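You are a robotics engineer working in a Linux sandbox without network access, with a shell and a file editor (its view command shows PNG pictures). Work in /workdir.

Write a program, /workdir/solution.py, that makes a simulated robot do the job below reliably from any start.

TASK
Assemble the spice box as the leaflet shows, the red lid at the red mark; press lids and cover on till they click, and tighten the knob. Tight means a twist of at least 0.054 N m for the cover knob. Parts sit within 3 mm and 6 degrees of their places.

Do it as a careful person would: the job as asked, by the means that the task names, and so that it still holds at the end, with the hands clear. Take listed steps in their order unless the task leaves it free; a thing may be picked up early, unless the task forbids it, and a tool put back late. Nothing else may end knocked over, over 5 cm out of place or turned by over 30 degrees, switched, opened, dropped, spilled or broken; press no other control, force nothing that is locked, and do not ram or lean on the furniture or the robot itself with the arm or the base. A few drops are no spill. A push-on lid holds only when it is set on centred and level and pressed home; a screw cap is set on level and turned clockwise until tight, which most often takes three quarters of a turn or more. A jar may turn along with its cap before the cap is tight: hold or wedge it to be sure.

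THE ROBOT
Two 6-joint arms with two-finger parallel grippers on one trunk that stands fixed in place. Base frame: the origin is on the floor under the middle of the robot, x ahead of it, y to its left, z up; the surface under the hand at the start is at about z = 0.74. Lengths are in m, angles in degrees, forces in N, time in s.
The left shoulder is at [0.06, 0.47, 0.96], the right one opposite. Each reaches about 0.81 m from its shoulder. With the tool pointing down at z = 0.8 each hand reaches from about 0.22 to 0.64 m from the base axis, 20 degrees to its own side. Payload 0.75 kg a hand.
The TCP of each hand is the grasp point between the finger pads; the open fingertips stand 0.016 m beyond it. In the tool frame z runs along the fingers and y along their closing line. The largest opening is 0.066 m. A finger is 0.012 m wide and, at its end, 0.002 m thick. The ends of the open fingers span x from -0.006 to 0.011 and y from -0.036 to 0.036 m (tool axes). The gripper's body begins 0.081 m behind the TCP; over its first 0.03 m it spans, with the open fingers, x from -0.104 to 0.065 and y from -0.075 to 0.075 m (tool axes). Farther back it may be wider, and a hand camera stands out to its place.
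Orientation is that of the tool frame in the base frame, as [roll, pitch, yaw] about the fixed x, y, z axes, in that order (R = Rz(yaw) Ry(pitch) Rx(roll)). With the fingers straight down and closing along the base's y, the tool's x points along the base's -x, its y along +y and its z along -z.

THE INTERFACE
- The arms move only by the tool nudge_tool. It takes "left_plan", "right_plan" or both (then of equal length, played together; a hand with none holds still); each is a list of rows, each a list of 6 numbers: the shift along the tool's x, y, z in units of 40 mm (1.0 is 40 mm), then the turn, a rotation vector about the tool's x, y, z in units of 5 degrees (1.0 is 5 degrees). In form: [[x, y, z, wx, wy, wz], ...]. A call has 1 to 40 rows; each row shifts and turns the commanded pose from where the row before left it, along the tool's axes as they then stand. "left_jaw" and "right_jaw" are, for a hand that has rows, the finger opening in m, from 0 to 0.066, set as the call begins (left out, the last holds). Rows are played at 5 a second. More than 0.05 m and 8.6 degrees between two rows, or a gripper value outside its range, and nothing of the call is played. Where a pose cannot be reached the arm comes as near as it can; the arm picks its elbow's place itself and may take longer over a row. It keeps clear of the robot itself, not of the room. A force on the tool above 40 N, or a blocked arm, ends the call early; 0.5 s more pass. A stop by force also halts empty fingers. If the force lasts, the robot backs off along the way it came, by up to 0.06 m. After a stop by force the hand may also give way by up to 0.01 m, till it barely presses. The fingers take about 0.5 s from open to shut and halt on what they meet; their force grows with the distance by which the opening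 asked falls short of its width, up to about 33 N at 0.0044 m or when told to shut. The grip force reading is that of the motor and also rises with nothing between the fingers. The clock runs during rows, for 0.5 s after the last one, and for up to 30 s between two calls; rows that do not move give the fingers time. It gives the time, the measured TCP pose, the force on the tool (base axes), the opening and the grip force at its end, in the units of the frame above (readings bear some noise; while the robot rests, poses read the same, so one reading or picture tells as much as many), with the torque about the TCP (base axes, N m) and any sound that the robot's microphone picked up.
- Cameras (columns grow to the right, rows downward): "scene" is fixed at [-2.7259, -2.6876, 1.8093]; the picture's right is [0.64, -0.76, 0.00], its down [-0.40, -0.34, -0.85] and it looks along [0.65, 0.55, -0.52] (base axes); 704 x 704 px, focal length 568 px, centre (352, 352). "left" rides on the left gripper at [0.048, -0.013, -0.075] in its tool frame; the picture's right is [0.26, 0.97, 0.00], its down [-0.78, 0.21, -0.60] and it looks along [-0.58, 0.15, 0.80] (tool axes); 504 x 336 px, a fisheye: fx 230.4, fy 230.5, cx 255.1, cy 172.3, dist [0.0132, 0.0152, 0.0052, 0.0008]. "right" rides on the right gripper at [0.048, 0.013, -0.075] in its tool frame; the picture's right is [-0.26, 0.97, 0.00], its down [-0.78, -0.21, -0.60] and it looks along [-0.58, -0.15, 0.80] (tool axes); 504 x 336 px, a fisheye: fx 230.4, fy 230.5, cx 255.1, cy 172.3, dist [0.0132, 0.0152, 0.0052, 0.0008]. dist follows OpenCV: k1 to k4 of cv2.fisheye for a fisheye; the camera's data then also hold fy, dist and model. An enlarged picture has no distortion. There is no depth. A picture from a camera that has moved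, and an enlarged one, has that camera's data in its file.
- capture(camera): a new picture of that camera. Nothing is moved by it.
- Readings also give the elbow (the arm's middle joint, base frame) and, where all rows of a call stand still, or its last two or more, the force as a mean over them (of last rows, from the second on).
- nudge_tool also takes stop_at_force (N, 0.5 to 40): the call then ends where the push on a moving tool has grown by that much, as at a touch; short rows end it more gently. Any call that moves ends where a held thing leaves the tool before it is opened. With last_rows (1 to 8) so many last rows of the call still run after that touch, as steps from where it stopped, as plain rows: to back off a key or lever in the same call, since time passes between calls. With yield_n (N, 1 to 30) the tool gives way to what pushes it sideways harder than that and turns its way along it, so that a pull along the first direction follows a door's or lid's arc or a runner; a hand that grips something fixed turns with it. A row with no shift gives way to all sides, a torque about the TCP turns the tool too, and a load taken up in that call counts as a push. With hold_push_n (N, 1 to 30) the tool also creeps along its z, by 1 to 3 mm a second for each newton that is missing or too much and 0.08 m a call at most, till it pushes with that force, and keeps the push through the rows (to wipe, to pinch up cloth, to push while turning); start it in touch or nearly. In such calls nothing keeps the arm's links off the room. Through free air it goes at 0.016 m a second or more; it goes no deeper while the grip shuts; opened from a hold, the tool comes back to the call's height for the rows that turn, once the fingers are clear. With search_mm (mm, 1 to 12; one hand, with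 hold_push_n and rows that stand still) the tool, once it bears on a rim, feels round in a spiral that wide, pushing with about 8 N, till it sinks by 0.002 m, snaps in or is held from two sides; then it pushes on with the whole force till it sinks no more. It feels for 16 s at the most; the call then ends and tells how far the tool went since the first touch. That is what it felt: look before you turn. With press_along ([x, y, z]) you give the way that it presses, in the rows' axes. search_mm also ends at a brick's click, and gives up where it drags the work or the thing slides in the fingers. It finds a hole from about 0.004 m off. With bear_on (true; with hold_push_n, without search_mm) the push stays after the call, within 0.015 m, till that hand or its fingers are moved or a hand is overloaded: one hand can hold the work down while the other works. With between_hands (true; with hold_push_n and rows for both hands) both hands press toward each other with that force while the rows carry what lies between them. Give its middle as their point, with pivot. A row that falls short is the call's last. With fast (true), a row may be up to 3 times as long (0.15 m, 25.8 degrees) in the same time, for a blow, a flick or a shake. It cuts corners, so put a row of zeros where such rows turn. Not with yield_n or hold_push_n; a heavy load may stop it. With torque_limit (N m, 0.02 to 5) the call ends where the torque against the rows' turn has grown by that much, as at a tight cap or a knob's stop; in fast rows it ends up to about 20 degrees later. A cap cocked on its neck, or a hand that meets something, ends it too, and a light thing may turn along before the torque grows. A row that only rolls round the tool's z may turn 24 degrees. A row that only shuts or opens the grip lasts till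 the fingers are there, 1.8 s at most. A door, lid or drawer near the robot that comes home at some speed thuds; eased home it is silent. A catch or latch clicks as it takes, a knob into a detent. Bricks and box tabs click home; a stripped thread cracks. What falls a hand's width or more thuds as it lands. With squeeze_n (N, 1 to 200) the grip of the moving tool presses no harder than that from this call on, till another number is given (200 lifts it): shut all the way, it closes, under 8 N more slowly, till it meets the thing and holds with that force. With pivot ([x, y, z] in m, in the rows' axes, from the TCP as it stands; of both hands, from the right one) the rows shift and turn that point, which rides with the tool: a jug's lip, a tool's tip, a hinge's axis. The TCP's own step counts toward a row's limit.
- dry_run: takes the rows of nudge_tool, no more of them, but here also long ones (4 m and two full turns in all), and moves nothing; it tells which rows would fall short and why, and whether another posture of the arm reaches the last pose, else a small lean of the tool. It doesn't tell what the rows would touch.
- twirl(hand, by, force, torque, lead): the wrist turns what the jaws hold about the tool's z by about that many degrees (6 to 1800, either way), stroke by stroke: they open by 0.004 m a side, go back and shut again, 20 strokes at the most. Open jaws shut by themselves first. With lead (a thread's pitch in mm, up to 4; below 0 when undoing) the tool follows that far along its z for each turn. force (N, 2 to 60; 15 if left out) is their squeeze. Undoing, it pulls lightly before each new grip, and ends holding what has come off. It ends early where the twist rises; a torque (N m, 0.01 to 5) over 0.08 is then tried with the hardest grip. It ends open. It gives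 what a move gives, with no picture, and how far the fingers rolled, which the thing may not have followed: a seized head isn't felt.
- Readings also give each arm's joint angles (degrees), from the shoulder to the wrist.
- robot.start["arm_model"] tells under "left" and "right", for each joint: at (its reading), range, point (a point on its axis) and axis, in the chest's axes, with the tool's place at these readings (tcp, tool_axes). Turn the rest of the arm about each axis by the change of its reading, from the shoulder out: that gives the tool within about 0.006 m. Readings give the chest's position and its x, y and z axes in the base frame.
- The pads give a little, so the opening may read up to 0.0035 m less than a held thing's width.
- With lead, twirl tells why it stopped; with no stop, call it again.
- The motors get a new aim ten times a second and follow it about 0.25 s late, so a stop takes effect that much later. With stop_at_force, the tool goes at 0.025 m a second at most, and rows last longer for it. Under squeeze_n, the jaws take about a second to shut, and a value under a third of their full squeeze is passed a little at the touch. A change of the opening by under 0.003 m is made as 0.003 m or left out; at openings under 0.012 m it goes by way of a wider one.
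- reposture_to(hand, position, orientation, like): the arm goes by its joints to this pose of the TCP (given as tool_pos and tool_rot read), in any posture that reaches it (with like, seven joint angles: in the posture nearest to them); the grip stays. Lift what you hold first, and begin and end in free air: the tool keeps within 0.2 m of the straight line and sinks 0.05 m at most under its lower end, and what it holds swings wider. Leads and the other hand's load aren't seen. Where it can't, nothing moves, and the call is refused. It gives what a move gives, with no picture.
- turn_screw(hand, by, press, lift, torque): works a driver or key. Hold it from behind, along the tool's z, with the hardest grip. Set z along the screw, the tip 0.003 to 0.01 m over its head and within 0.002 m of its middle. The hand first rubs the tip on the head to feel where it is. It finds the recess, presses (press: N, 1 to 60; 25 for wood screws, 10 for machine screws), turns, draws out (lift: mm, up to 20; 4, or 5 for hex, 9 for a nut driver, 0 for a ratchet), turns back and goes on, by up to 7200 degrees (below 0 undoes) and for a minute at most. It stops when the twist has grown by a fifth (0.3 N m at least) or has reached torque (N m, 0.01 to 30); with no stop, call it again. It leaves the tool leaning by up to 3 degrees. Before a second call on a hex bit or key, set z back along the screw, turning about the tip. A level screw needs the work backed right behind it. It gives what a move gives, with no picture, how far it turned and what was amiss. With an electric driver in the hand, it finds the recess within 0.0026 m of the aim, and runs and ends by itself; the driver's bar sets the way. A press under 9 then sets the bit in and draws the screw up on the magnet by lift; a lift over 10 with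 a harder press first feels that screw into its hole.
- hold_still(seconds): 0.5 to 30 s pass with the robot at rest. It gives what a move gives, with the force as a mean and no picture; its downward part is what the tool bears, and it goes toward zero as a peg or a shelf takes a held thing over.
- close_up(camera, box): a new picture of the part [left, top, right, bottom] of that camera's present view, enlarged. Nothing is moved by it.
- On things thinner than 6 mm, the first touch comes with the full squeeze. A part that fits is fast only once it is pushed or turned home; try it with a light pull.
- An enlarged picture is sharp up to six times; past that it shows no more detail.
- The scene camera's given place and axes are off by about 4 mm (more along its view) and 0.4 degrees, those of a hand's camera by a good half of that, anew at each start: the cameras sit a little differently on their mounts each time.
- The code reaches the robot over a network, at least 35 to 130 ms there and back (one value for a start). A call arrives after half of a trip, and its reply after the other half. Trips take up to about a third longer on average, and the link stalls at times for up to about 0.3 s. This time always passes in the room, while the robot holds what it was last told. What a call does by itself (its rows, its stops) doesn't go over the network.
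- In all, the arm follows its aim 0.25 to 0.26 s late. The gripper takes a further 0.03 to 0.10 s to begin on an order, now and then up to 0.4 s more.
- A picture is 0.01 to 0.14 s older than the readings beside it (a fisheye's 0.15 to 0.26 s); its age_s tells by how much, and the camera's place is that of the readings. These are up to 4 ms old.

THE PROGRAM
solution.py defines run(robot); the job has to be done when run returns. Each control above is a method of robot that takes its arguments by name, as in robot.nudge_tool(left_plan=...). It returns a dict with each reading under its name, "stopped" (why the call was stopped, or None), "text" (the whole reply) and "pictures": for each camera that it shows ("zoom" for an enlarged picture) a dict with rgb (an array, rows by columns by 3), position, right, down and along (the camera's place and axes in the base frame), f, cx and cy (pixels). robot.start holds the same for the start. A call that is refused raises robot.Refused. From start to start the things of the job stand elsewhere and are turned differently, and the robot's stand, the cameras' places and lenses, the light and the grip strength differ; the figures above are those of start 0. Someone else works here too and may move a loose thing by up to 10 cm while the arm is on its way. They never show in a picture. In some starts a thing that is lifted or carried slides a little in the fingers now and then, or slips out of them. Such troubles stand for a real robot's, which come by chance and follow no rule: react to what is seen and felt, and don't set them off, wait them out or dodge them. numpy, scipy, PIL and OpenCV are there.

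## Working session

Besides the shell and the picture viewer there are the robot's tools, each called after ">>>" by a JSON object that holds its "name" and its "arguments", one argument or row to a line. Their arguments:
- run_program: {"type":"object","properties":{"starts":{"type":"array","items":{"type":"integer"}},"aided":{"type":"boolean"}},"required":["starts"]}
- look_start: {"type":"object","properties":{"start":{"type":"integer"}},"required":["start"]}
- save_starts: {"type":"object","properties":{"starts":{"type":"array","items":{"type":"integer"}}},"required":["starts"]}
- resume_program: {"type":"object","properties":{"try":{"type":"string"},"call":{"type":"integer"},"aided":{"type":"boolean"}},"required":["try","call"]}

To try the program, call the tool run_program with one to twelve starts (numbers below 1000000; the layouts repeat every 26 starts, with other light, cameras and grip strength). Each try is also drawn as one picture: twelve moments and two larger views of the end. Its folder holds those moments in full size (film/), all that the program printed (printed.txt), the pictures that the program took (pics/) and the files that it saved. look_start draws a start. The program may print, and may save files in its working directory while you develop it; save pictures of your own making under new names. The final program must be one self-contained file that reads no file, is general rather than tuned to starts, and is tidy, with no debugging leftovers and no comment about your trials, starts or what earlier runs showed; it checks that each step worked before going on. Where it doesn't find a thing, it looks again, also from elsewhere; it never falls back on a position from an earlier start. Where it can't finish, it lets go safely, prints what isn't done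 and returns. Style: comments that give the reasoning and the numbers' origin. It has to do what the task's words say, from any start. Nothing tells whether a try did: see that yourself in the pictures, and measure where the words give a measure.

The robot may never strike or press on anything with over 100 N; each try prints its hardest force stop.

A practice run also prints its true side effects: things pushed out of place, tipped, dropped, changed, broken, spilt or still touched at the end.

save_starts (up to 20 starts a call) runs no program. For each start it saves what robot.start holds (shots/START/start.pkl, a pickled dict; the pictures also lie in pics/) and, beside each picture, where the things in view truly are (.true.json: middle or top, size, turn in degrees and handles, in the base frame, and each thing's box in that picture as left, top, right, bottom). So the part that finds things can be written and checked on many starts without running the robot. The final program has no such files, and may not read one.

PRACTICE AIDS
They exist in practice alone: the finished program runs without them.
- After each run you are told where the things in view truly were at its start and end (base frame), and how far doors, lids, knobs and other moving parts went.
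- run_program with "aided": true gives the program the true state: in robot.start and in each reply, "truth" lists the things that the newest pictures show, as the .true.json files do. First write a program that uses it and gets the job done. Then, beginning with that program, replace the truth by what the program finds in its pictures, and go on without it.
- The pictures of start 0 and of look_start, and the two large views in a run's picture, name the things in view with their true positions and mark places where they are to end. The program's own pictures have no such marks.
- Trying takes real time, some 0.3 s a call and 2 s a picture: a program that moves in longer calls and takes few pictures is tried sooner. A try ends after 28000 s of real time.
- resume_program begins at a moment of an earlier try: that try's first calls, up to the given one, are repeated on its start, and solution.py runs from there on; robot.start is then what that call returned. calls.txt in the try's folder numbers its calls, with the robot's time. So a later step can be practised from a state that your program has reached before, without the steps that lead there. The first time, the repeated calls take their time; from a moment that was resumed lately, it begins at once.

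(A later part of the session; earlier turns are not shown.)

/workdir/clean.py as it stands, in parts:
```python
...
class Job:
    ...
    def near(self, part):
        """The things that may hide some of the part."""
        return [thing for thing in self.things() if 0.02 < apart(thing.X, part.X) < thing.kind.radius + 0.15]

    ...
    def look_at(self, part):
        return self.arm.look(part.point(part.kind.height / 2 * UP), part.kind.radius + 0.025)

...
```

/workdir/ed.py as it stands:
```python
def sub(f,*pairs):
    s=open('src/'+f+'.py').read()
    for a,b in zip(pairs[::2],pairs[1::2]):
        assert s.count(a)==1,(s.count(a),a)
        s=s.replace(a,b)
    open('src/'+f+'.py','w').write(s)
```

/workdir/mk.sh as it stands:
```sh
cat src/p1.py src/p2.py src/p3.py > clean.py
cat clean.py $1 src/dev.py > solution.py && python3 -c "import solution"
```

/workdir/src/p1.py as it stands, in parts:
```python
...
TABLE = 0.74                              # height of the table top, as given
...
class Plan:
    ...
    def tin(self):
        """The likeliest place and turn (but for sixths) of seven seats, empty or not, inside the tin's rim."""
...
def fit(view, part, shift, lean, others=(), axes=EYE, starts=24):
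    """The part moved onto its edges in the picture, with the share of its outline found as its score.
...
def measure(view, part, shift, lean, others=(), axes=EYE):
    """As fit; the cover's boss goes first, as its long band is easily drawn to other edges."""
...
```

```bash
cd /workdir && head -c 29000 src/p3.py
```

```text
# ------------------------------------------------------------------ the job

# Heights of a part's foot over the tin's, measured in pictures: where it first meets its seat, and home.
CUP_ENTRY, CUP_HOME = mm(15, 4)
LID_ENTRY, LID_HOME = mm(49, 43)
COVER_ENTRY, COVER_HOME = mm(33, 20.3)
KNOB_ENTRY, KNOB_ON_STUD, KNOB_HOME = COVER_HOME + mm(75, 70.5, 64.8)
PUSHES = (8, 18, 28, 38, 48)              # N asked; friction leaves 35 of the last, and a push fit takes up to 25
TWIST = 0.1                               # N m; nearly twice the 0.054 asked, as the reading is rough
TILTS, TURNS = np.meshgrid(np.arange(-10, 46, 5), np.arange(-90, 91, 10), indexing='ij')
# Where to look for things: four spots on the left half of the area, and their mirror images on the right.
SPOTS = np.array([[0.42, 0.06, TABLE], [0.60, 0.10, TABLE], [0.58, 0.32, TABLE], [0.33, 0.27, TABLE]])
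WANTED = [(CUP, None)] * 7 + [(LID, colour) for colour in LID_SEATS] + [(COVER, None), (KNOB, None)]
AWKWARD = 5                               # the cost of a move at which a second grip is worth thinking of
# A way to move a part: the tool's axes to take it and to put it, and the spot on the table if it goes to one.
Move = namedtuple('Move', 'cost arm part take put spot')
STILL_THERE = 0.22                        # the same for the tin near a known place: 0.3 or more, and 0.1 if it is not
FOUND = 0.4                               # share of its outline: parts show 0.45 to 0.75, look-alikes under 0.35


def grip_point(kind, X, R):
    """TCP for tool axes R with the pads on the axis of a part standing at X, the fingertips at its grip height."""
    p = X - R @ PAD
    p[..., 2] = X[2] + kind.grip - (R @ FINGER[:2].T)[..., 2, :].min(-1)
    return p


def colour_name(view, points, table):
    """The lid colour seen at the points, if any. The nearest two, red and orange, are 0.6 apart on this scale."""
    seen = np.log((view.colour(points) + 20) / (table + 20))
    misses = {name: norm(seen - np.log(colour)) for name, colour in COLOURS.items()}
    name = min(misses, key=misses.get)
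    return name if misses[name] < 0.4 else None


def upright(part, about):
    """The part stood upright without moving its point 'about'."""
    R = swing(part.R[:, 2], UP) @ part.R
    return part.at(part.point(about) - R @ about, R)


class Job:
    def __init__(self, robot):
        self.arms = [Arm(robot, 'right'), Arm(robot, 'left')]
        self.arm = self.arms[0]           # the one at work; the other is parked
        self.tin = None
        self.loose = []                   # parts that lie about
        self.ground = []                  # points where things were seen standing: between them there is table
        self.origin = None                # where the held part was taken from, and with which tool axes
        self.tried = []                   # the arm and tool axes of this step's earlier tries

    def use(self, arm):
        if arm is not self.arm:
            self.arm.park()
        self.arm = arm
        return arm

    def things(self, but=None):
        return [thing for thing in (self.tin, *self.loose) if thing is not but]

    def near(self, part):
        """The things that may hide some of the part."""
        return [thing for thing in self.things() if 0.02 < apart(thing.X, part.X) < thing.kind.radius + 0.15]

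    # -------------------------------------------------------------- finding things

    def rounds(self):
        """Go from spot to spot, then again turned to either side."""
        for turn in (0, 35, -35):
            for arm in sorted(self.arms, key=lambda arm: arm is not self.arm):
                for X in SPOTS * [1, np.sign(arm.shoulder[1]), 1]:
                    self.use(arm).face(X, 5, turn)
                    yield

    def sight_tin(self, lean):
        """The tin as the hand now sees it, turned to its red mark, and the picture; None if it is not in sight."""
        view, guesses = self.arm.look(), []
        for guess in Plan(view).tin():
            if self.tin:                  # it looks the same every sixth of a turn, but what is in it does not
                sixths = np.round((bearing(self.tin.R[:, 0]) - bearing(guess.R[:, 0])) / 60)
                guess = self.tin.at(guess.X, guess.R @ yawed(60 * sixths))
            guesses.append(fit(view, guess, 4, (lean, lean, 3)))
        tin = max(guesses, key=lambda guess: guess.score, default=None)
        if tin is None or tin.score < FOUND:
            return None, None
        view = self.arm.look(tin.X + 0.02 * UP, 0.125)
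        tin = fit(view, tin, 2, (lean, lean, 1))
        # The mark is a 36 mm long red stretch of the rim; steel and table have a redness under 0.1.
        mark = np.c_[np.full(9, 100.7), np.linspace(-10, 10, 9), np.full(9, 32)] / 1000
        red, green, _ = np.array([view.colour(tin.point(mark @ R.T)) for R in yawed(np.arange(6) * 60)]).T
        redness = np.nan_to_num((red - green) / (red + green + 20))
        if redness.max() > 0.2:
            tin.R = tin.R @ yawed(60 * redness.argmax())
        elif not self.tin:
            return None, None
        return (tin, view) if tin.score > FOUND else (None, None)

    def find_tin(self, lean):
        for _ in self.rounds():
            tin, _ = self.sight_tin(lean)
            if tin:
                self.tin = upright(tin, ZERO)
                return
        raise Trouble('the tin was not found')

    def calibrate(self):
        """Learn how each tool is off its readings: the tin must come out upright and in one place in all views."""
        sightings = []
        for arm in sorted(self.arms, key=lambda arm: arm is not self.arm):
            count = 0
            for tilt, turn in ((5, 0), (10, 45), (30, 0), (10, -45), (20, -20), (20, 20), (0, 20)):
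                self.use(arm).face(self.tin.X, tilt, turn, 0.25)
                if arm.camera_score < 0.85:
                    arm.check_camera()
                tin, view = self.sight_tin(3)
                if tin:
                    sightings.append([arm, view, view.R.T @ (tin.X - view.t), view.R.T @ tin.R])
                    count += 1
                if count == 4:
                    break
            if count < 2:
                raise Trouble(f'the {arm.name} hand did not get the tin in sight')

        def misses(x):
            # Scales: what the task gives for the errors, and how well one picture tells the tin's pose.
            for arm, values in zip(self.arms, x[:18].reshape(2, 9)):
                arm.errors, arm.offset = np.radians(2.5) * values[:6], 0.004 * values[6:]
            self.tin = self.tin.at(np.r_[x[18:20], TABLE], yawed(x[20]))
            result = [x[:18]]
            for arm, view, X, R in sightings:
                arm.mounted(view)
                result += [(view.t + view.R @ X - self.tin.X) / 0.002,
                           np.degrees(turn_of(view.R @ R @ self.tin.R.T)) / [0.5, 0.5, 0.3]]
            return np.concatenate(result)
        x = np.r_[np.zeros(18), self.tin.X[:2], bearing(self.tin.R[:, 0])]
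        for _ in range(2):                # the second time the fits start from upright, where they go wrong least
            x = least_squares(misses, x, loss='soft_l1', f_scale=2, x_scale='jac').x
            misses(x)
            for sighting in sightings:
                view = sighting[1]
                tin = fit(view, self.tin.at(view.t + view.R @ sighting[2]), 2, 0.7)
                sighting[2:] = view.R.T @ (tin.X - view.t), view.R.T @ tin.R

    def missing(self):
        wanted = WANTED[len(self.tin.contents):]
        for part in self.loose:
            if (part.kind, part.colour) in wanted:
                wanted.remove((part.kind, part.colour))
        return wanted

    def scan(self):
        """Add the parts in sight: round edges name places, and an enlarged picture of each decides."""
        plan = Plan(self.arm.look())
        table = plan.table_colour()
        # Lids go first, as their colours tell them from all else. The numbers are the least that
        # the rings of true parts score, and how many places are worth an enlarged picture.
        for kind, least, most in ((LID, 0.6, 9), (COVER, 0.22, 2), (KNOB, 0.5, 2), (CUP, 0.33, 9)):
            for X in plan.places(kind, least):
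                part = Part(kind, X)
                if any(apart(X, thing.X) < kind.radius + thing.kind.radius - 0.006 for thing in self.things()):
                    continue
                if kind is LID:
                    part.colour = colour_name(plan.view, part.point(circle(0.017, 0.009)), table)
                if kind is KNOB and colour_name(plan.view, part.point(circle(0.008, 0.026)), table) != 'black':
                    continue
                if (kind, part.colour) not in self.missing() or most == 0:
                    continue
                most -= 1
                part = measure(self.look_at(part), part, (4, 4, 1.5), 0.5, self.near(part))
                if part.score > FOUND and abs(part.X[2] - TABLE) < 0.0045:
                    self.loose.append(part.at(np.r_[part.X[:2], TABLE], EYE))

    def survey(self):
        """Map the loose parts afresh."""
        self.loose = []
        for _ in self.rounds():
            self.scan()
            if not self.missing():
                break
        self.ground += [thing.point(circle(thing.kind.radius, 0, 12))[:, :2] for thing in self.things()]

    def look_at(self, part):
        return self.arm.look(part.point(part.kind.height / 2 * UP), part.kind.radius + 0.025)

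    # -------------------------------------------------------------- choosing a grip

    def costs(self, arm, kind, X, opening, but=None):
        """How awkward it is to hold a part standing at X with each tilt and turn; infinite if it cannot be done."""
        R = arm.facing(X, TILTS.ravel(), TURNS.ravel())
        p = grip_point(kind, X, R)
        # A little tilt keeps the hand's front camera off the leaflet; much of it gives a poor, flat view.
        cost = ((TILTS.ravel() - 10) / 35) ** 2 + (TURNS.ravel() / 60) ** 2
        cost += np.maximum(arm.strain(p, R), arm.strain(p + 0.09 * UP, R))
        for other, earlier in self.tried:  # what went wrong once is better done a little differently
            cost += (other is arm) * (norm(turn_of(R @ earlier.T), axis=1) < np.radians(12))
        able = np.isfinite(cost)
        P = p[able, None] + hand_points(opening) @ R[able].swapaxes(1, 2)
        for block in np.vstack([STAND, *(thing.blocks() for thing in self.things(but))]):
            if able.any() and apart(block, X) < block[3] + 0.2:
                gap = np.hypot(np.maximum(apart(P, block) - block[3], 0), np.maximum(P[..., 2] - block[2], 0)).min(1)
                cost[able] += np.where(gap > 0.002, 2 * np.maximum(0, 1 - gap / 0.012) ** 2, np.inf)
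        return cost.reshape(TILTS.shape)

    def leg(self, arm, part, X, start=None):
        """The best way for an arm to take the part to X, from where it stands or from another start."""
        start = part.X if start is None else start
        take = self.costs(arm, part.kind, start, part.kind.opening, part)
        put = self.costs(arm, part.kind, X, part.kind.release, part)
        total = take.min(1) + put.min(1)  # the tilt has to be the same at both ends
        i = total.argmin()
        return Move(total[i], arm, part, arm.facing(start, TILTS[i, 0], TURNS[i, take[i].argmin()]),
                    arm.facing(X, TILTS[i, 0], TURNS[i, put[i].argmin()]), None)

    def free_spots(self, part):
        """Bare places on the table round the tin, those first that both arms reach best."""
        spots = np.vstack([self.tin.X + circle(TIN.radius + part.kind.radius + gap, 0, 36) for gap in (0.025, 0.06)])
        spots[:, 2] = TABLE
        free = Delaunay(np.vstack(self.ground)).find_simplex(spots[:, :2]) >= 0
        for thing in self.things(part):
            free &= apart(spots, thing.X) > thing.kind.radius + part.kind.radius + 0.02
        return sorted(spots[free], key=lambda X: max(apart(X, arm.shoulder) for arm in self.arms))

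    def direct(self, part, X):
        return min((self.leg(arm, part, X) for arm in self.arms), key=lambda move: move.cost)

    def relay(self, part, X):
        """The best move to a free spot from which the part can be taken on to X, costed for both."""
        moves = [Move(np.inf, None, part, None, None, None)]
        for spot in self.free_spots(part)[::2][:6]:
            move = self.direct(part, spot)
            if move.cost < np.inf:
                onward = min(self.leg(arm, part, X, spot).cost for arm in self.arms)
                moves.append(move._replace(cost=move.cost + onward + 1, spot=spot))
        return min(moves, key=lambda move: move.cost)

    def choose(self, parts, X):
        """Which part to take to X and how. If no arm reaches both ends well, it first goes to a spot between."""
        parts = sorted(parts, key=lambda part: apart(part.X, X))[:3]
        move = min((self.direct(part, X) for part in parts), key=lambda move: move.cost)
        if move.cost > AWKWARD:
            move = min(move, self.relay(move.part, X), key=lambda move: move.cost)
        if move.cost == np.inf:
            raise Trouble(f'there is no way to take the {move.part.kind.name} to its place')
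        return move

    # -------------------------------------------------------------- taking and carrying

    def headroom(self):
        """A height at which the TCP of an empty hand passes over everything."""
        return max(thing.blocks()[:, 2].max() for thing in self.things()) + 0.05

    def sight(self, part, shift):
        found = measure(self.look_at(part), part, shift, 0.5, self.near(part))
        if found.score < FOUND:
            raise Trouble(f'the {part.kind.name} is not to be seen where it was')
        return upright(found, part.kind.grip * UP)

    def grasp(self, kind):
        self.arm.set_jaw(0)
        if not -0.005 < self.arm.width - kind.width < 0.002:          # the pads give by up to 3.5 mm
            raise Trouble(f'the fingers closed to {self.arm.width:.4f} m, which is not the {kind.name}')

    def pick(self, part, R):
        arm, kind = self.arm, part.kind
        above = (kind.height - kind.grip + 0.008) * UP                # the fingertips 8 mm over its top
        arm.travel(grip_point(kind, part.X, R) + above + 0.027 * UP, R, self.headroom(), kind.opening)
        seen = self.sight(part, 5)
        for attempt in range(6):          # a second look also shows whether it still stands where it did
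            arm.approach(grip_point(kind, seen.X, R) + above, R, 0.3 if attempt else 0.7)
            seen = self.sight(seen, 2)
            # The pads are 10 mm wide, and the open fingers have 7 mm or more to spare on each side.
            miss = (arm.p - grip_point(kind, seen.X, R)) * [1, 1, 0] @ R
            if abs(miss[0]) < 0.0025 and abs(miss[1]) < 0.003:
                break
        else:
            raise Trouble(f'the hand does not come to rest over the {kind.name}')
        arm.sink(grip_point(kind, seen.X, R), R)
        self.grasp(kind)
        self.loose.remove(part)
        self.origin = seen.X, R
        arm.held = seen.at(arm.R.T @ (seen.X - arm.p), arm.R.T)
        arm.move((arm.p + 0.02 * UP, R), step=0.01)
        self.in_hand(arm.look(arm.p, kind.radius + 0.03), gain=-1)

    def in_hand(self, view, others=(), gain=0.06):
        """Measure the held part. The fingers centre it and square it, but it may slide and swivel between them.

        Steel before steel misleads, so the pose known so far stands unless a new one scores more by gain.
        """
        arm, kind, known = self.arm, self.arm.held.kind, self.arm.load()
        R = swing(arm.held.R[:, 2], unit(arm.held.R[:, 2] * [1, 0, 1])) @ arm.held.R
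        X = arm.held.point(kind.grip * UP) * [1, 0, 1] - kind.grip * R[:, 2]
        swivel = 0.1 if kind is KNOB else 3                           # too little of the knob shows to tell its lean
        part = measure(view, known.at(arm.p + arm.R @ X, arm.R @ R), (3, 0.25, 3), (0.2, swivel, 0.2), others, arm.R)
        known.score = measure(view, known, 0.01, 0.01, others).score
        if part.score < known.score + gain:
            return known
        arm.held = part.at(arm.R.T @ (part.X - arm.p), arm.R.T @ part.R)
        return part

    def holding_at(self, X, R):
        """The tool pose, with axes near R, that has the held part upright with its foot at X."""
        R = swing(R @ self.arm.held.R[:, 2], UP) @ R
        return X - R @ self.arm.held.X, R

    def carry(self, X, R):
        """Take the held part's foot to X, 25 mm over what stands on the way."""
        arm = self.arm
        p, R = self.holding_at(X, R)
        way = np.array([point for point, _ in arm.route((arm.p, arm.R), (p, R), 40)])
        tops = [block[2] for thing in self.things() for block in thing.blocks()
                if apart(way, block).min() < block[3] + arm.held.kind.radius + 0.04]
        arm.travel(p, R, max([TABLE, *tops]) + 0.025 + p[2] - X[2])

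    def let_go(self, opening):
        arm = self.arm
        arm.held = None
        arm.set_jaw(opening)
        arm.move(arm.eased(arm.p + 0.04 * UP, arm.R), step=0.01)

    def set_down(self, X, R):
        """Stand the held part on the table."""
        arm, part = self.arm, self.arm.held
        self.carry(X + 0.025 * UP, R)
        self.in_hand(arm.look(arm.p, part.kind.radius + 0.03))
        arm.approach(*self.holding_at(X + 0.008 * UP, R), 0.8)
        arm.sink(*self.holding_at(X, R), push=2)
        self.let_go(part.kind.release)
        part = self.sight(part.at(X, EYE), 4)
        self.loose.append(part)

    # -------------------------------------------------------------- fitting parts

    def offset(self, place, doubt):
        """From one picture of both: the held part's foot less a place in the tin."""
        kind = self.arm.held.kind
        view = self.arm.look(self.tin.point(place) + 0.01 * UP, {COVER: 0.16, KNOB: 0.08}.get(kind, 0.11))
        tin = fit(view, self.tin, doubt, (0.6, 0.6, doubt / 2), [self.arm.load()])
        if tin.score < STILL_THERE:
            raise Trouble('the tin is not to be seen where it was')
        self.tin = upright(tin, place)
        return self.in_hand(view, [tin]).X - tin.point(place)

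    def line_up(self, place, R):
        """Bring the held part's foot 4 mm over a place in the tin, to within the 1 mm that the chamfers take up."""
        for attempt in range(10):
            self.arm.approach(*self.holding_at(self.tin.point(place) + 0.004 * UP, R), 0.3 if attempt else 0.7)
            if norm(self.offset(place, 1.5)[:2]) < 0.001:
                return
        raise Trouble(f'the {self.arm.held.kind.name} does not come in line with its place')

    def lower(self, place, R):
        """Let a cup or the knob down; it is in if its foot gets to the place."""
        for push in (0, 5):
            self.arm.sink(*self.holding_at(self.tin.point(place), R), push)
            miss = self.offset(place, 1.5)
            if miss[2] < 0.0022 and norm(miss[:2]) < 0.003:
                return True
        return False

    def press(self, place, R):
        """Push a lid or the cover on, harder each time, till it snaps."""
        pose = self.holding_at(self.tin.point(place) + 0.001 * UP, R)
        for push in PUSHES:
            reply = self.arm.sink(*pose, push, may_stop=True)
            if reply['stopped'] or 'snap' in reply['text']:
                break
        return 'snap' in reply['text']

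    def install(self, seat, entry, home, R):
        arm, kind = self.arm, self.arm.held.kind
        entry, home = seat + entry * UP, seat + home * UP
        self.carry(self.tin.point(entry) + {CUP: 0.045, COVER: 0.04}.get(kind, 0.028) * UP, R)
        self.offset(entry, 4)
        for _ in range(3):
            self.line_up(entry, R)
            if self.press(home, R) if kind in (LID, COVER) else self.lower(home, R):
                break
        else:
            raise Trouble(f'the {kind.name} does not go home')
        pose, arm.held = self.holding_at(self.tin.point(home), R), None
        arm.sink(*pose)                   # no push is left when the fingers open
        if kind is COVER:
            self.draw_near()
        self.let_go(kind.release)
        self.check(kind, home)

    def screwing_arm(self):
        """The arm that best holds its hand upright over the knob, and how far the box had better come toward it."""
        X, needs = self.tin.point((KNOB_ON_STUD + 0.03) * UP), []
        for arm in self.arms:
            shifts = np.outer(np.arange(0, 0.2, 0.004), unit((arm.shoulder - X) * [1, 1, 0]))
            easy = arm.strain(X + shifts, np.tile(arm.facing(X, 0), (len(shifts), 1, 1))) < 0.1
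            needs.append((arm, shifts[np.argmax(easy) if easy.any() else -1]))
        return min(needs, key=lambda need: norm(need[1]))

    def draw_near(self):
        """Slide the closed box by its boss into that arm's reach, by 30 mm at most, so that it keeps its place."""
        arm, shift = self.arm, self.screwing_arm()[1]
        if norm(shift) > 0.005:
            before = arm.p
            arm.move((before + unit(shift) * min(norm(shift), 0.03), arm.R), step=0.004)
            self.tin = self.tin.at(self.tin.X + (arm.p - before) * [1, 1, 0])

    def check(self, kind, home):
        """See that the part has stayed in its place, and count it to the tin."""
        view = self.arm.look(self.tin.point(home + kind.height / 2 * UP), kind.radius + 0.06)
        part = Part(kind, self.tin.point(home))
        self.tin = upright(fit(view, self.tin, 2.5, (0.6, 0.6, 1), [part]), home)
        part = measure(view, part.at(self.tin.point(home)), 1.5, 0.6, [self.tin])
        if part.score < 0.3 or norm(part.X - self.tin.point(home)) > 0.003:
            raise Trouble(f'the {kind.name} is not seen in its place')
        self.tin.take_in(kind, home)

    def fetch(self, move):
        self.use(move.arm)
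        self.tried += [(move.arm, move.take), (move.arm, move.put)]
        self.pick(move.part, move.take)
        if move.spot is not None:
            self.set_down(move.spot, move.put)

    def add(self, kind, colour, seat, entry, home):
        """Fetch a part and fit it."""
        for _ in range(3):
            parts = [part for part in self.loose if (part.kind, part.colour) == (kind, colour)]
            if not parts:
                raise Trouble(f'the {kind.name} was not found')
            move = self.choose(parts, self.tin.point(seat + home * UP))
            self.fetch(move)
            if move.spot is None:
                return self.install(seat, entry, home, move.put)
        raise Trouble(f'the {kind.name} did not get to its place')

    def bring_out_lids(self):
        """A lid close behind the tin is reached across it. That is easier before the cups stand in the way."""
        empty, full = self.tin, self.tin.at(self.tin.X)
        for seat in SEATS:
            full.take_in(CUP, seat + CUP_HOME * UP)
        for lid in [part for part in self.loose if part.kind is LID]:
            X = full.point(SEATS[LID_SEATS[lid.colour]] + LID_HOME * UP)
            self.tin = full
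            later = self.direct(lid, X).cost
            self.tin = empty
            if later > AWKWARD and (move := self.relay(lid, X)).cost < later:
                self.fetch(move)

    def stroke(self, height, degrees, step):
        """Grip the knob afresh, its foot being that high in the box, and turn it. Tells if the twist stopped it."""
        arm = self.arm
        arm.set_jaw(KNOB.opening)
        arm.roll(-160 - np.degrees(arm.q[5]) * arm.clockwise, 20)     # the joint's range ends at 175 degrees
        # With the fingertips 11 mm over the foot, the pads are on the rim and clear of the cover's boss.
        p, R = arm.eased(self.tin.point((height + 0.011 + FINGER[0, 2]) * UP), swing(arm.R[:, 2], -UP) @ arm.R)
        for attempt in range(6):
            if apart(arm.p, p) < 0.002 and abs(arm.p[2] - p[2]) < 0.003 and norm(arm.R[:, 2] - R[:, 2]) < np.radians(1.2):
                break
            arm.approach(p, R, 0.5)
        else:
            raise Trouble('the hand does not come to rest round the knob')
        self.grasp(KNOB)
        return 'torque' in (arm.roll(degrees, step, torque_limit=TWIST, may_stop=True)['stopped'] or '')

    def tighten(self):
        """Screw the knob down by strokes of the last joint, with the hand upright on the stud's axis."""
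        X = self.tin.point((KNOB_ON_STUD + 0.045) * UP)
        arm = self.use(self.screwing_arm()[0])
        arm.travel(X + 0.025 * UP, arm.facing(X, 10), self.headroom(), 0.066)
        self.knob_height(4)
        arm.move(arm.eased(self.tin.point((KNOB_ON_STUD + 0.03) * UP), arm.facing(X, 0)), step=0.01)
        height, tight = self.knob_height(1.5), False
        for _ in range(12):               # six turns of a 1 mm thread take seven strokes
            # A stop in a fast stroke may be the box's inertia, so a slow twist has to stop as well.
            tight = self.stroke(height, 320, 10) and self.stroke(height, 20, 2)
            if tight:
                break
            height = max(KNOB_HOME, height - 0.001 * 320 / 360)
        arm.set_jaw(KNOB.opening)
        arm.roll(-np.degrees(arm.q[5]) * arm.clockwise, 20)
        arm.move((arm.p + 0.04 * UP, arm.facing(X, 10)), step=0.01)
        if self.knob_height(4) > KNOB_HOME + 0.002 or not tight:
            raise Trouble('the knob is not tight')

    def knob_height(self, doubt):
        box = self.tin.at(self.tin.X)
        box.solids = box.solids[:-1]
        knob = Part(KNOB, box.point((KNOB_ON_STUD + KNOB_HOME) / 2 * UP))
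        view = self.arm.look(knob.X, 0.08)
        box = upright(fit(view, box, doubt, (0.6, 0.6, 4), [knob]), KNOB_HOME * UP)
        self.tin = self.tin.at(box.X, box.R)
        knob = fit(view, knob.at(box.point((KNOB_ON_STUD + KNOB_HOME) / 2 * UP)), (0.7, 0.7, 3), 0.3, [box])
        if box.score < STILL_THERE or knob.score < 0.3:
            raise Trouble('the knob is not seen on the cover')
        return knob.X[2] - box.X[2]

    # -------------------------------------------------------------- the whole

    def free_hand(self):
        """Put back what the hand holds, and rise."""
        arm = self.arm
        if arm.held:
            self.set_down(*self.origin)
        else:
            self.let_go(min(max(arm.width, 0.025) + 0.007, 0.066))

    def prepare(self):
        for arm in self.arms:
            arm.park()
            arm.check_camera()
        self.find_tin(3)
        self.calibrate()
        self.survey()

    def outer_cup(self):
        """Far seats first, so that the camera behind the hand has a free view."""
        free = [seat for seat in SEATS if all(apart(seat, place) > 0 for _, place in self.tin.contents)]
        seat = max(free, key=lambda seat: apart(self.tin.point(seat), self.arms[1].shoulder))
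        self.add(CUP, None, seat, CUP_ENTRY, CUP_HOME)

    def steps(self):
        return [('finding the parts', self.prepare),
                ('making the lids ready', self.bring_out_lids),
                ('the centre cup', partial(self.add, CUP, None, SEATS[0], CUP_ENTRY, CUP_HOME)),
                *((f'outer cup {k}', self.outer_cup) for k in range(1, 7)),
                *((f'the {colour} lid', partial(self.add, LID, colour, SEATS[seat], LID_ENTRY, LID_HOME))
                  for colour, seat in LID_SEATS.items()),
                ('the cover', partial(self.add, COVER, None, ZERO, COVER_ENTRY, COVER_HOME)),
                ('the knob', partial(self.add, KNOB, None, ZERO, KNOB_ENTRY, KNOB_ON_STUD)),
                ('tightening the knob', self.tighten)]

    def attempt(self, name, step):
        """Try a step up to five times, taking stock after each failure."""
        self.tried = []
        for failures in range(5):
            try:
                if failures and self.ground:
                    self.free_hand()
                    self.find_tin(0.6)
                    self.survey()
                step()
                return True
            except Trouble as trouble:
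                print(f'{name}: {trouble}')
        return False

    def withdraw(self):
        """Leave the work with both hands empty and clear of it."""
        for step in (self.free_hand, self.free_hand, partial(self.let_go, 0.066), self.arm.park):
            try:
                if self.arm.held or self.arm.width < 0.04 or step == self.arm.park:
                    step()
            except Trouble as trouble:
                print(f'withdrawing: {trouble}')

    def run(self, steps):
        while steps and self.attempt(*steps[0]):
            del steps[0]
        self.withdraw()
        print('Not done: ' + ', '.join(name for name, _ in steps) + '.' if steps else 'The spice box is assembled.')


def run(robot):
    job = Job(robot)
    job.run(job.steps())
```

```bash
cd /workdir && tail -c +29001 src/p3.py; cat src/dev.py
```

```text
# ---- development wrapper: logs every call ----
import pickle as _pk, re as _re, sys as _sys, traceback as _tb, time as _time
np.set_printoptions(suppress=True, linewidth=170, precision=1, floatmode='fixed')
_S = dict(n=0, shot=0, truth={}, log=[], job=None)
class _Log:
    def __init__(s, robot):
        s._r = robot; s.start = robot.start; s.Refused = robot.Refused
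        s._add('start', {}, robot.start)
    def _add(s, name, k, r):
        d = {a: b for a, b in r.items() if a != 'pictures'}
        d['pictures'] = {c: {a: b for a, b in p.items() if a != 'rgb'} for c, p in r.get('pictures', {}).items()}
        for c, p in r.get('pictures', {}).items():
            if c != 'scene' and name != 'nudge_tool':
                d['pictures'][c]['png'] = cv2.imencode('.jpg', p['rgb'][:, :, ::-1], [1, 97])[1]
                p['n'] = _S['n']
        if 'truth' in r: _S['truth'] = r['truth']
        _S['log'].append((name, k, d))
    def __getattr__(s, name):
        f = getattr(s._r, name)
        def g(**k):
            r = f(**k); _S['n'] += 1
            s._add(name, k, r)
            ex = [l for l in r['text'].split('\n') if not _re.match(r'(clock|left_|right_|chest|\w+ joints allow|[\d.]+ times|picture)', l) and l.strip()]
            ex = [l.replace('; the commanded pose is now the measured one', '') for l in ex if l != 'taken']
            if ex: print('   #%d' % _S['n'], ' / '.join(ex)[:300])
            return r
        return g
_fit = fit
_FITS = []
def fit(view, part, shift, lean, others=(), axes=EYE, starts=24):
    f = _fit(view, part, shift, lean, others, axes, starts)
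    t = ''
    T = [o for o in _S['truth'] if o['name'].endswith(part.kind.name)]
    if T:
        o = min(T, key=lambda o: apart(np.array(o['centre']), f.X))
        t = 'T%s' % ((f.X - [*o['centre'][:2], o['foot_top_z'][0]]) * 1000).round().astype(int) + (' tilt%d' % o['tilt'] if o['tilt'] else '')
    print('    #%d fit %s %.2f v%.1f d%s lean%s %s' % (view.picture.get('n', 0), part.colour or part.kind.name, f.score, f.shown, (f.X - part.X) * 1000, np.degrees(f.R[:2, 2]), t))
    _FITS.append((view.picture.get('n', 0), view.R, view.t, f.kind.name, f.X, f.R, f.solids, f.score, part.X, part.R, shift, lean, axes, [(o.X, o.R, o.solids) for o in others]))
    return f
def _wrap(cls, name, before=None, after=None):
    f = getattr(cls, name)
    def g(self, *a, **k):
        if before: print(before(self, *a, **k))
        r = f(self, *a, **k)
        if after: print(after(self, r, *a, **k))
        return r
    setattr(cls, name, g)
def _tt(arm, R, X): return '%.0f/%.0f' % (np.degrees(np.arcsin(R[2, 0]) * -1), (bearing(-R[:, 0]) - bearing(X - arm.shoulder) + 180) % 360 - 180)
_wrap(Arm, 'check_camera', after=lambda s, r: ' camera %s %s %.2f' % (s.name, (s.camera_t - s.wide.t) * 1000, s.camera_score))
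_wrap(Job, 'calibrate', after=lambda s, r: 'CAL ' + ' '.join('%s %s %s' % (a.name, np.degrees(a.errors), a.offset * 1000) for a in s.arms) + ' tin %s %.1f' % (s.tin.X * 1000, bearing(s.tin.R[:, 0])))
_colour_name = colour_name
def colour_name(view, points, table):
    seen = np.log((view.colour(points) + 20) / (table + 20))
    m = sorted((round(float(norm(seen - np.log(c))), 2), n) for n, c in COLOURS.items())
    print('    fit colour %s %s' % (m[:2], (points.mean(0)[:2] * 1000).round().astype(int)))
    return _colour_name(view, points, table)
_wrap(Job, 'scan', before=lambda s: '  scan #%d %s' % (_S['n'], s.arm.name))
_wrap(Job, 'survey', before=lambda s: 'SURVEY #%d' % _S['n'], after=lambda s, r: 'SURVEYED #%d missing %s' % (_S['n'], [(k.name, c) for k, c in s.missing()]))
_wrap(Job, 'fetch', before=lambda s, m: 'PLAN #%d %s %s %s c%.1f %s %s' % (_S['n'], m.part.colour or m.part.kind.name, (m.part.X[:2] * 1000).round().astype(int), m.arm.name, m.cost, _tt(m.arm, m.take, m.part.X), '' if m.spot is None else 'RELAY %s' % (m.spot * 1000)))
_wrap(Job, 'pick', after=lambda s, r, *a: '  picked w%.1f held %s' % (s.arm.width * 1000, s.arm.held.X * 1000))
_wrap(Job, 'offset', after=lambda s, r, *a: '  offset %s' % (r * 1000))
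_wrap(Job, 'knob_height', after=lambda s, r, *a: '  knob height %.1f' % ((r - COVER_HOME) * 1000))
_wrap(Arm, 'sink', after=lambda s, r, p, R, push=0, **k: '  sink push %s err %s F%s' % (push, (s.p - p) * 1000, np.array(r[s.name + '_force'])))
_wrap(Job, 'stroke', after=lambda s, r, h, *a: '  stroke h%.1f %s J6 %.0f w%.1f M%.2f d%s' % ((h - KNOB_HOME) * 1000, r, np.degrees(s.arm.q[5]), s.arm.width * 1000, _S['log'][-1][2][s.arm.name + '_wrist_torque'][2], (s.arm.p - s.tin.point((h + .0274) * UP)) * 1000))
_wrap(Arm, 'approach', after=lambda s, r, p, R, gain: '  app %s trim %s q %s way %s' % ((s.p - p) * 1000, (np.degrees(s.trim) * 100).round().astype(int), np.degrees(s.q).round().astype(int), s.way.astype(int)[1:3]))
_attempt = Job.attempt
class _Pk(_pk.Pickler):
    def persistent_id(s, o):
        if isinstance(o, _Log): return 'robot'
        if isinstance(o, Kind): return o.name.upper()
        for c in (Job, Arm, View, Part):
            if o is c: return c.__name__
def _att(self, name, step):
    with open('state_%d.pkl' % _S['n'], 'wb') as f: _Pk(f).dump((name, self))
    print('STEP #%d %s' % (_S['n'], name))
    return _attempt(self, name, step)
Job.attempt = _att
def _state(robot, path, n):
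    class U(_pk.Unpickler):
        def persistent_load(s, k): return robot if k == 'robot' else globals()[k]
    _S['n'] = n; _S['log'] += [_S['log'][0]] * n
    name, job = U(open('/workdir/runs/%s/state_%d.pkl' % (path, n), 'rb')).load()
    steps = job.steps()
    return job, steps[[a for a, _ in steps].index(name):]
_run = run
def run(robot):
    L = _Log(robot)
    out = _sys.stdout; _sys.stdout = open('out.txt', 'w')
    t0 = _time.process_time()
    try: _run(L)
    except Exception: _tb.print_exc(file=_sys.stdout)
    finally:
        print('calls', _S['n'], 'cpu %.0f' % (_time.process_time() - t0))
        _sys.stdout.close(); _sys.stdout = out
        _pk.dump(_S['log'], open('log.pkl', 'wb')); _pk.dump(_FITS, open('fits.pkl', 'wb'))
        print(''.join(l for l in open('out.txt') if l[0].islower() or l.startswith(('The', 'Not', 'Trace')))[-700:])
```

```bash
cd /workdir && cat ed.py && cat > /tmp/e1.py <<'EOF'
from ed import sub
sub('p3',
"""STILL_THERE = 0.22                        # the same for the tin near a known place: 0.3 or more, and 0.1 if it is not
FOUND = 0.4                               # share of its outline: parts show 0.45 to 0.75, look-alikes under 0.35
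""",
"""# Least scores of fit(). In the open a part reaches 0.2 to 0.6 and a look-alike under 0.17. At its
# known place it still shows 0.09 in the hand's shade, against 0.02 for bare table.
FOUND, STILL_THERE = 0.18, 0.06
""",
"""        if tin is None or tin.score < FOUND:
            return None, None
""",
"""        if tin is None or tin.score < STILL_THERE:
            return None, None
""",
"""                if part.score > FOUND and abs(part.X[2] - TABLE) < 0.0045:
""",
"""                if part.score * min(1, part.shown / 0.85) > FOUND and abs(part.X[2] - TABLE) < 0.0045:
""",
"""        found = measure(self.look_at(part), part, shift, 0.5, self.near(part))
        if found.score < FOUND:
""",
"""        found = measure(self.look_at(part), part, (shift, shift, min(shift, 3)), 0.5, self.near(part))
        if found.score < STILL_THERE:
""",
"""        if part.score < 0.3 or norm""", """        if part.score < 2 * STILL_THERE or norm""",
"""knob.score < 0.3:""", """knob.score < FOUND:""")
EOF
PYTHONPATH=. python3 /tmp/e1.py && sh mk.sh && cat o.py
```

```text
def sub(f,*pairs):
    s=open('src/'+f+'.py').read()
    for a,b in zip(pairs[::2],pairs[1::2]):
        assert s.count(a)==1,(s.count(a),a)
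        s=s.replace(a,b)
    open('src/'+f+'.py','w').write(s)
import sys,glob,re
# o.py RUN [from call] [to call] [v]: compact log
f=glob.glob('runs/'+sys.argv[1]+'*')[0]+'/out.txt';a=int(sys.argv[2]) if len(sys.argv)>2 else 0;b=int(sys.argv[3]) if len(sys.argv)>3 else 10**9;v=len(sys.argv)>4
n=0;out=''
for l in open(f):
    m=re.search(r'#(\d+)',l)
    if m: n=max(n,int(m[1]))
    if not a<=n<=b: continue
    s=re.sub(r' +',' ',l.strip()).replace('[ ','[').replace(' fit ',' ')
    if not v:
        if ' fit ' in l or s.startswith(('scan','camera','app ','STEP')): continue
        s=s.replace('offset ','o').replace('sink push ','s').replace(' err ','').replace('picked ','')
        s=re.sub(r' F\[.* (\S+)\]',r'F\1',s)
    out+=('\n' if l[0]!=' ' else ';')+s
print(out)
```

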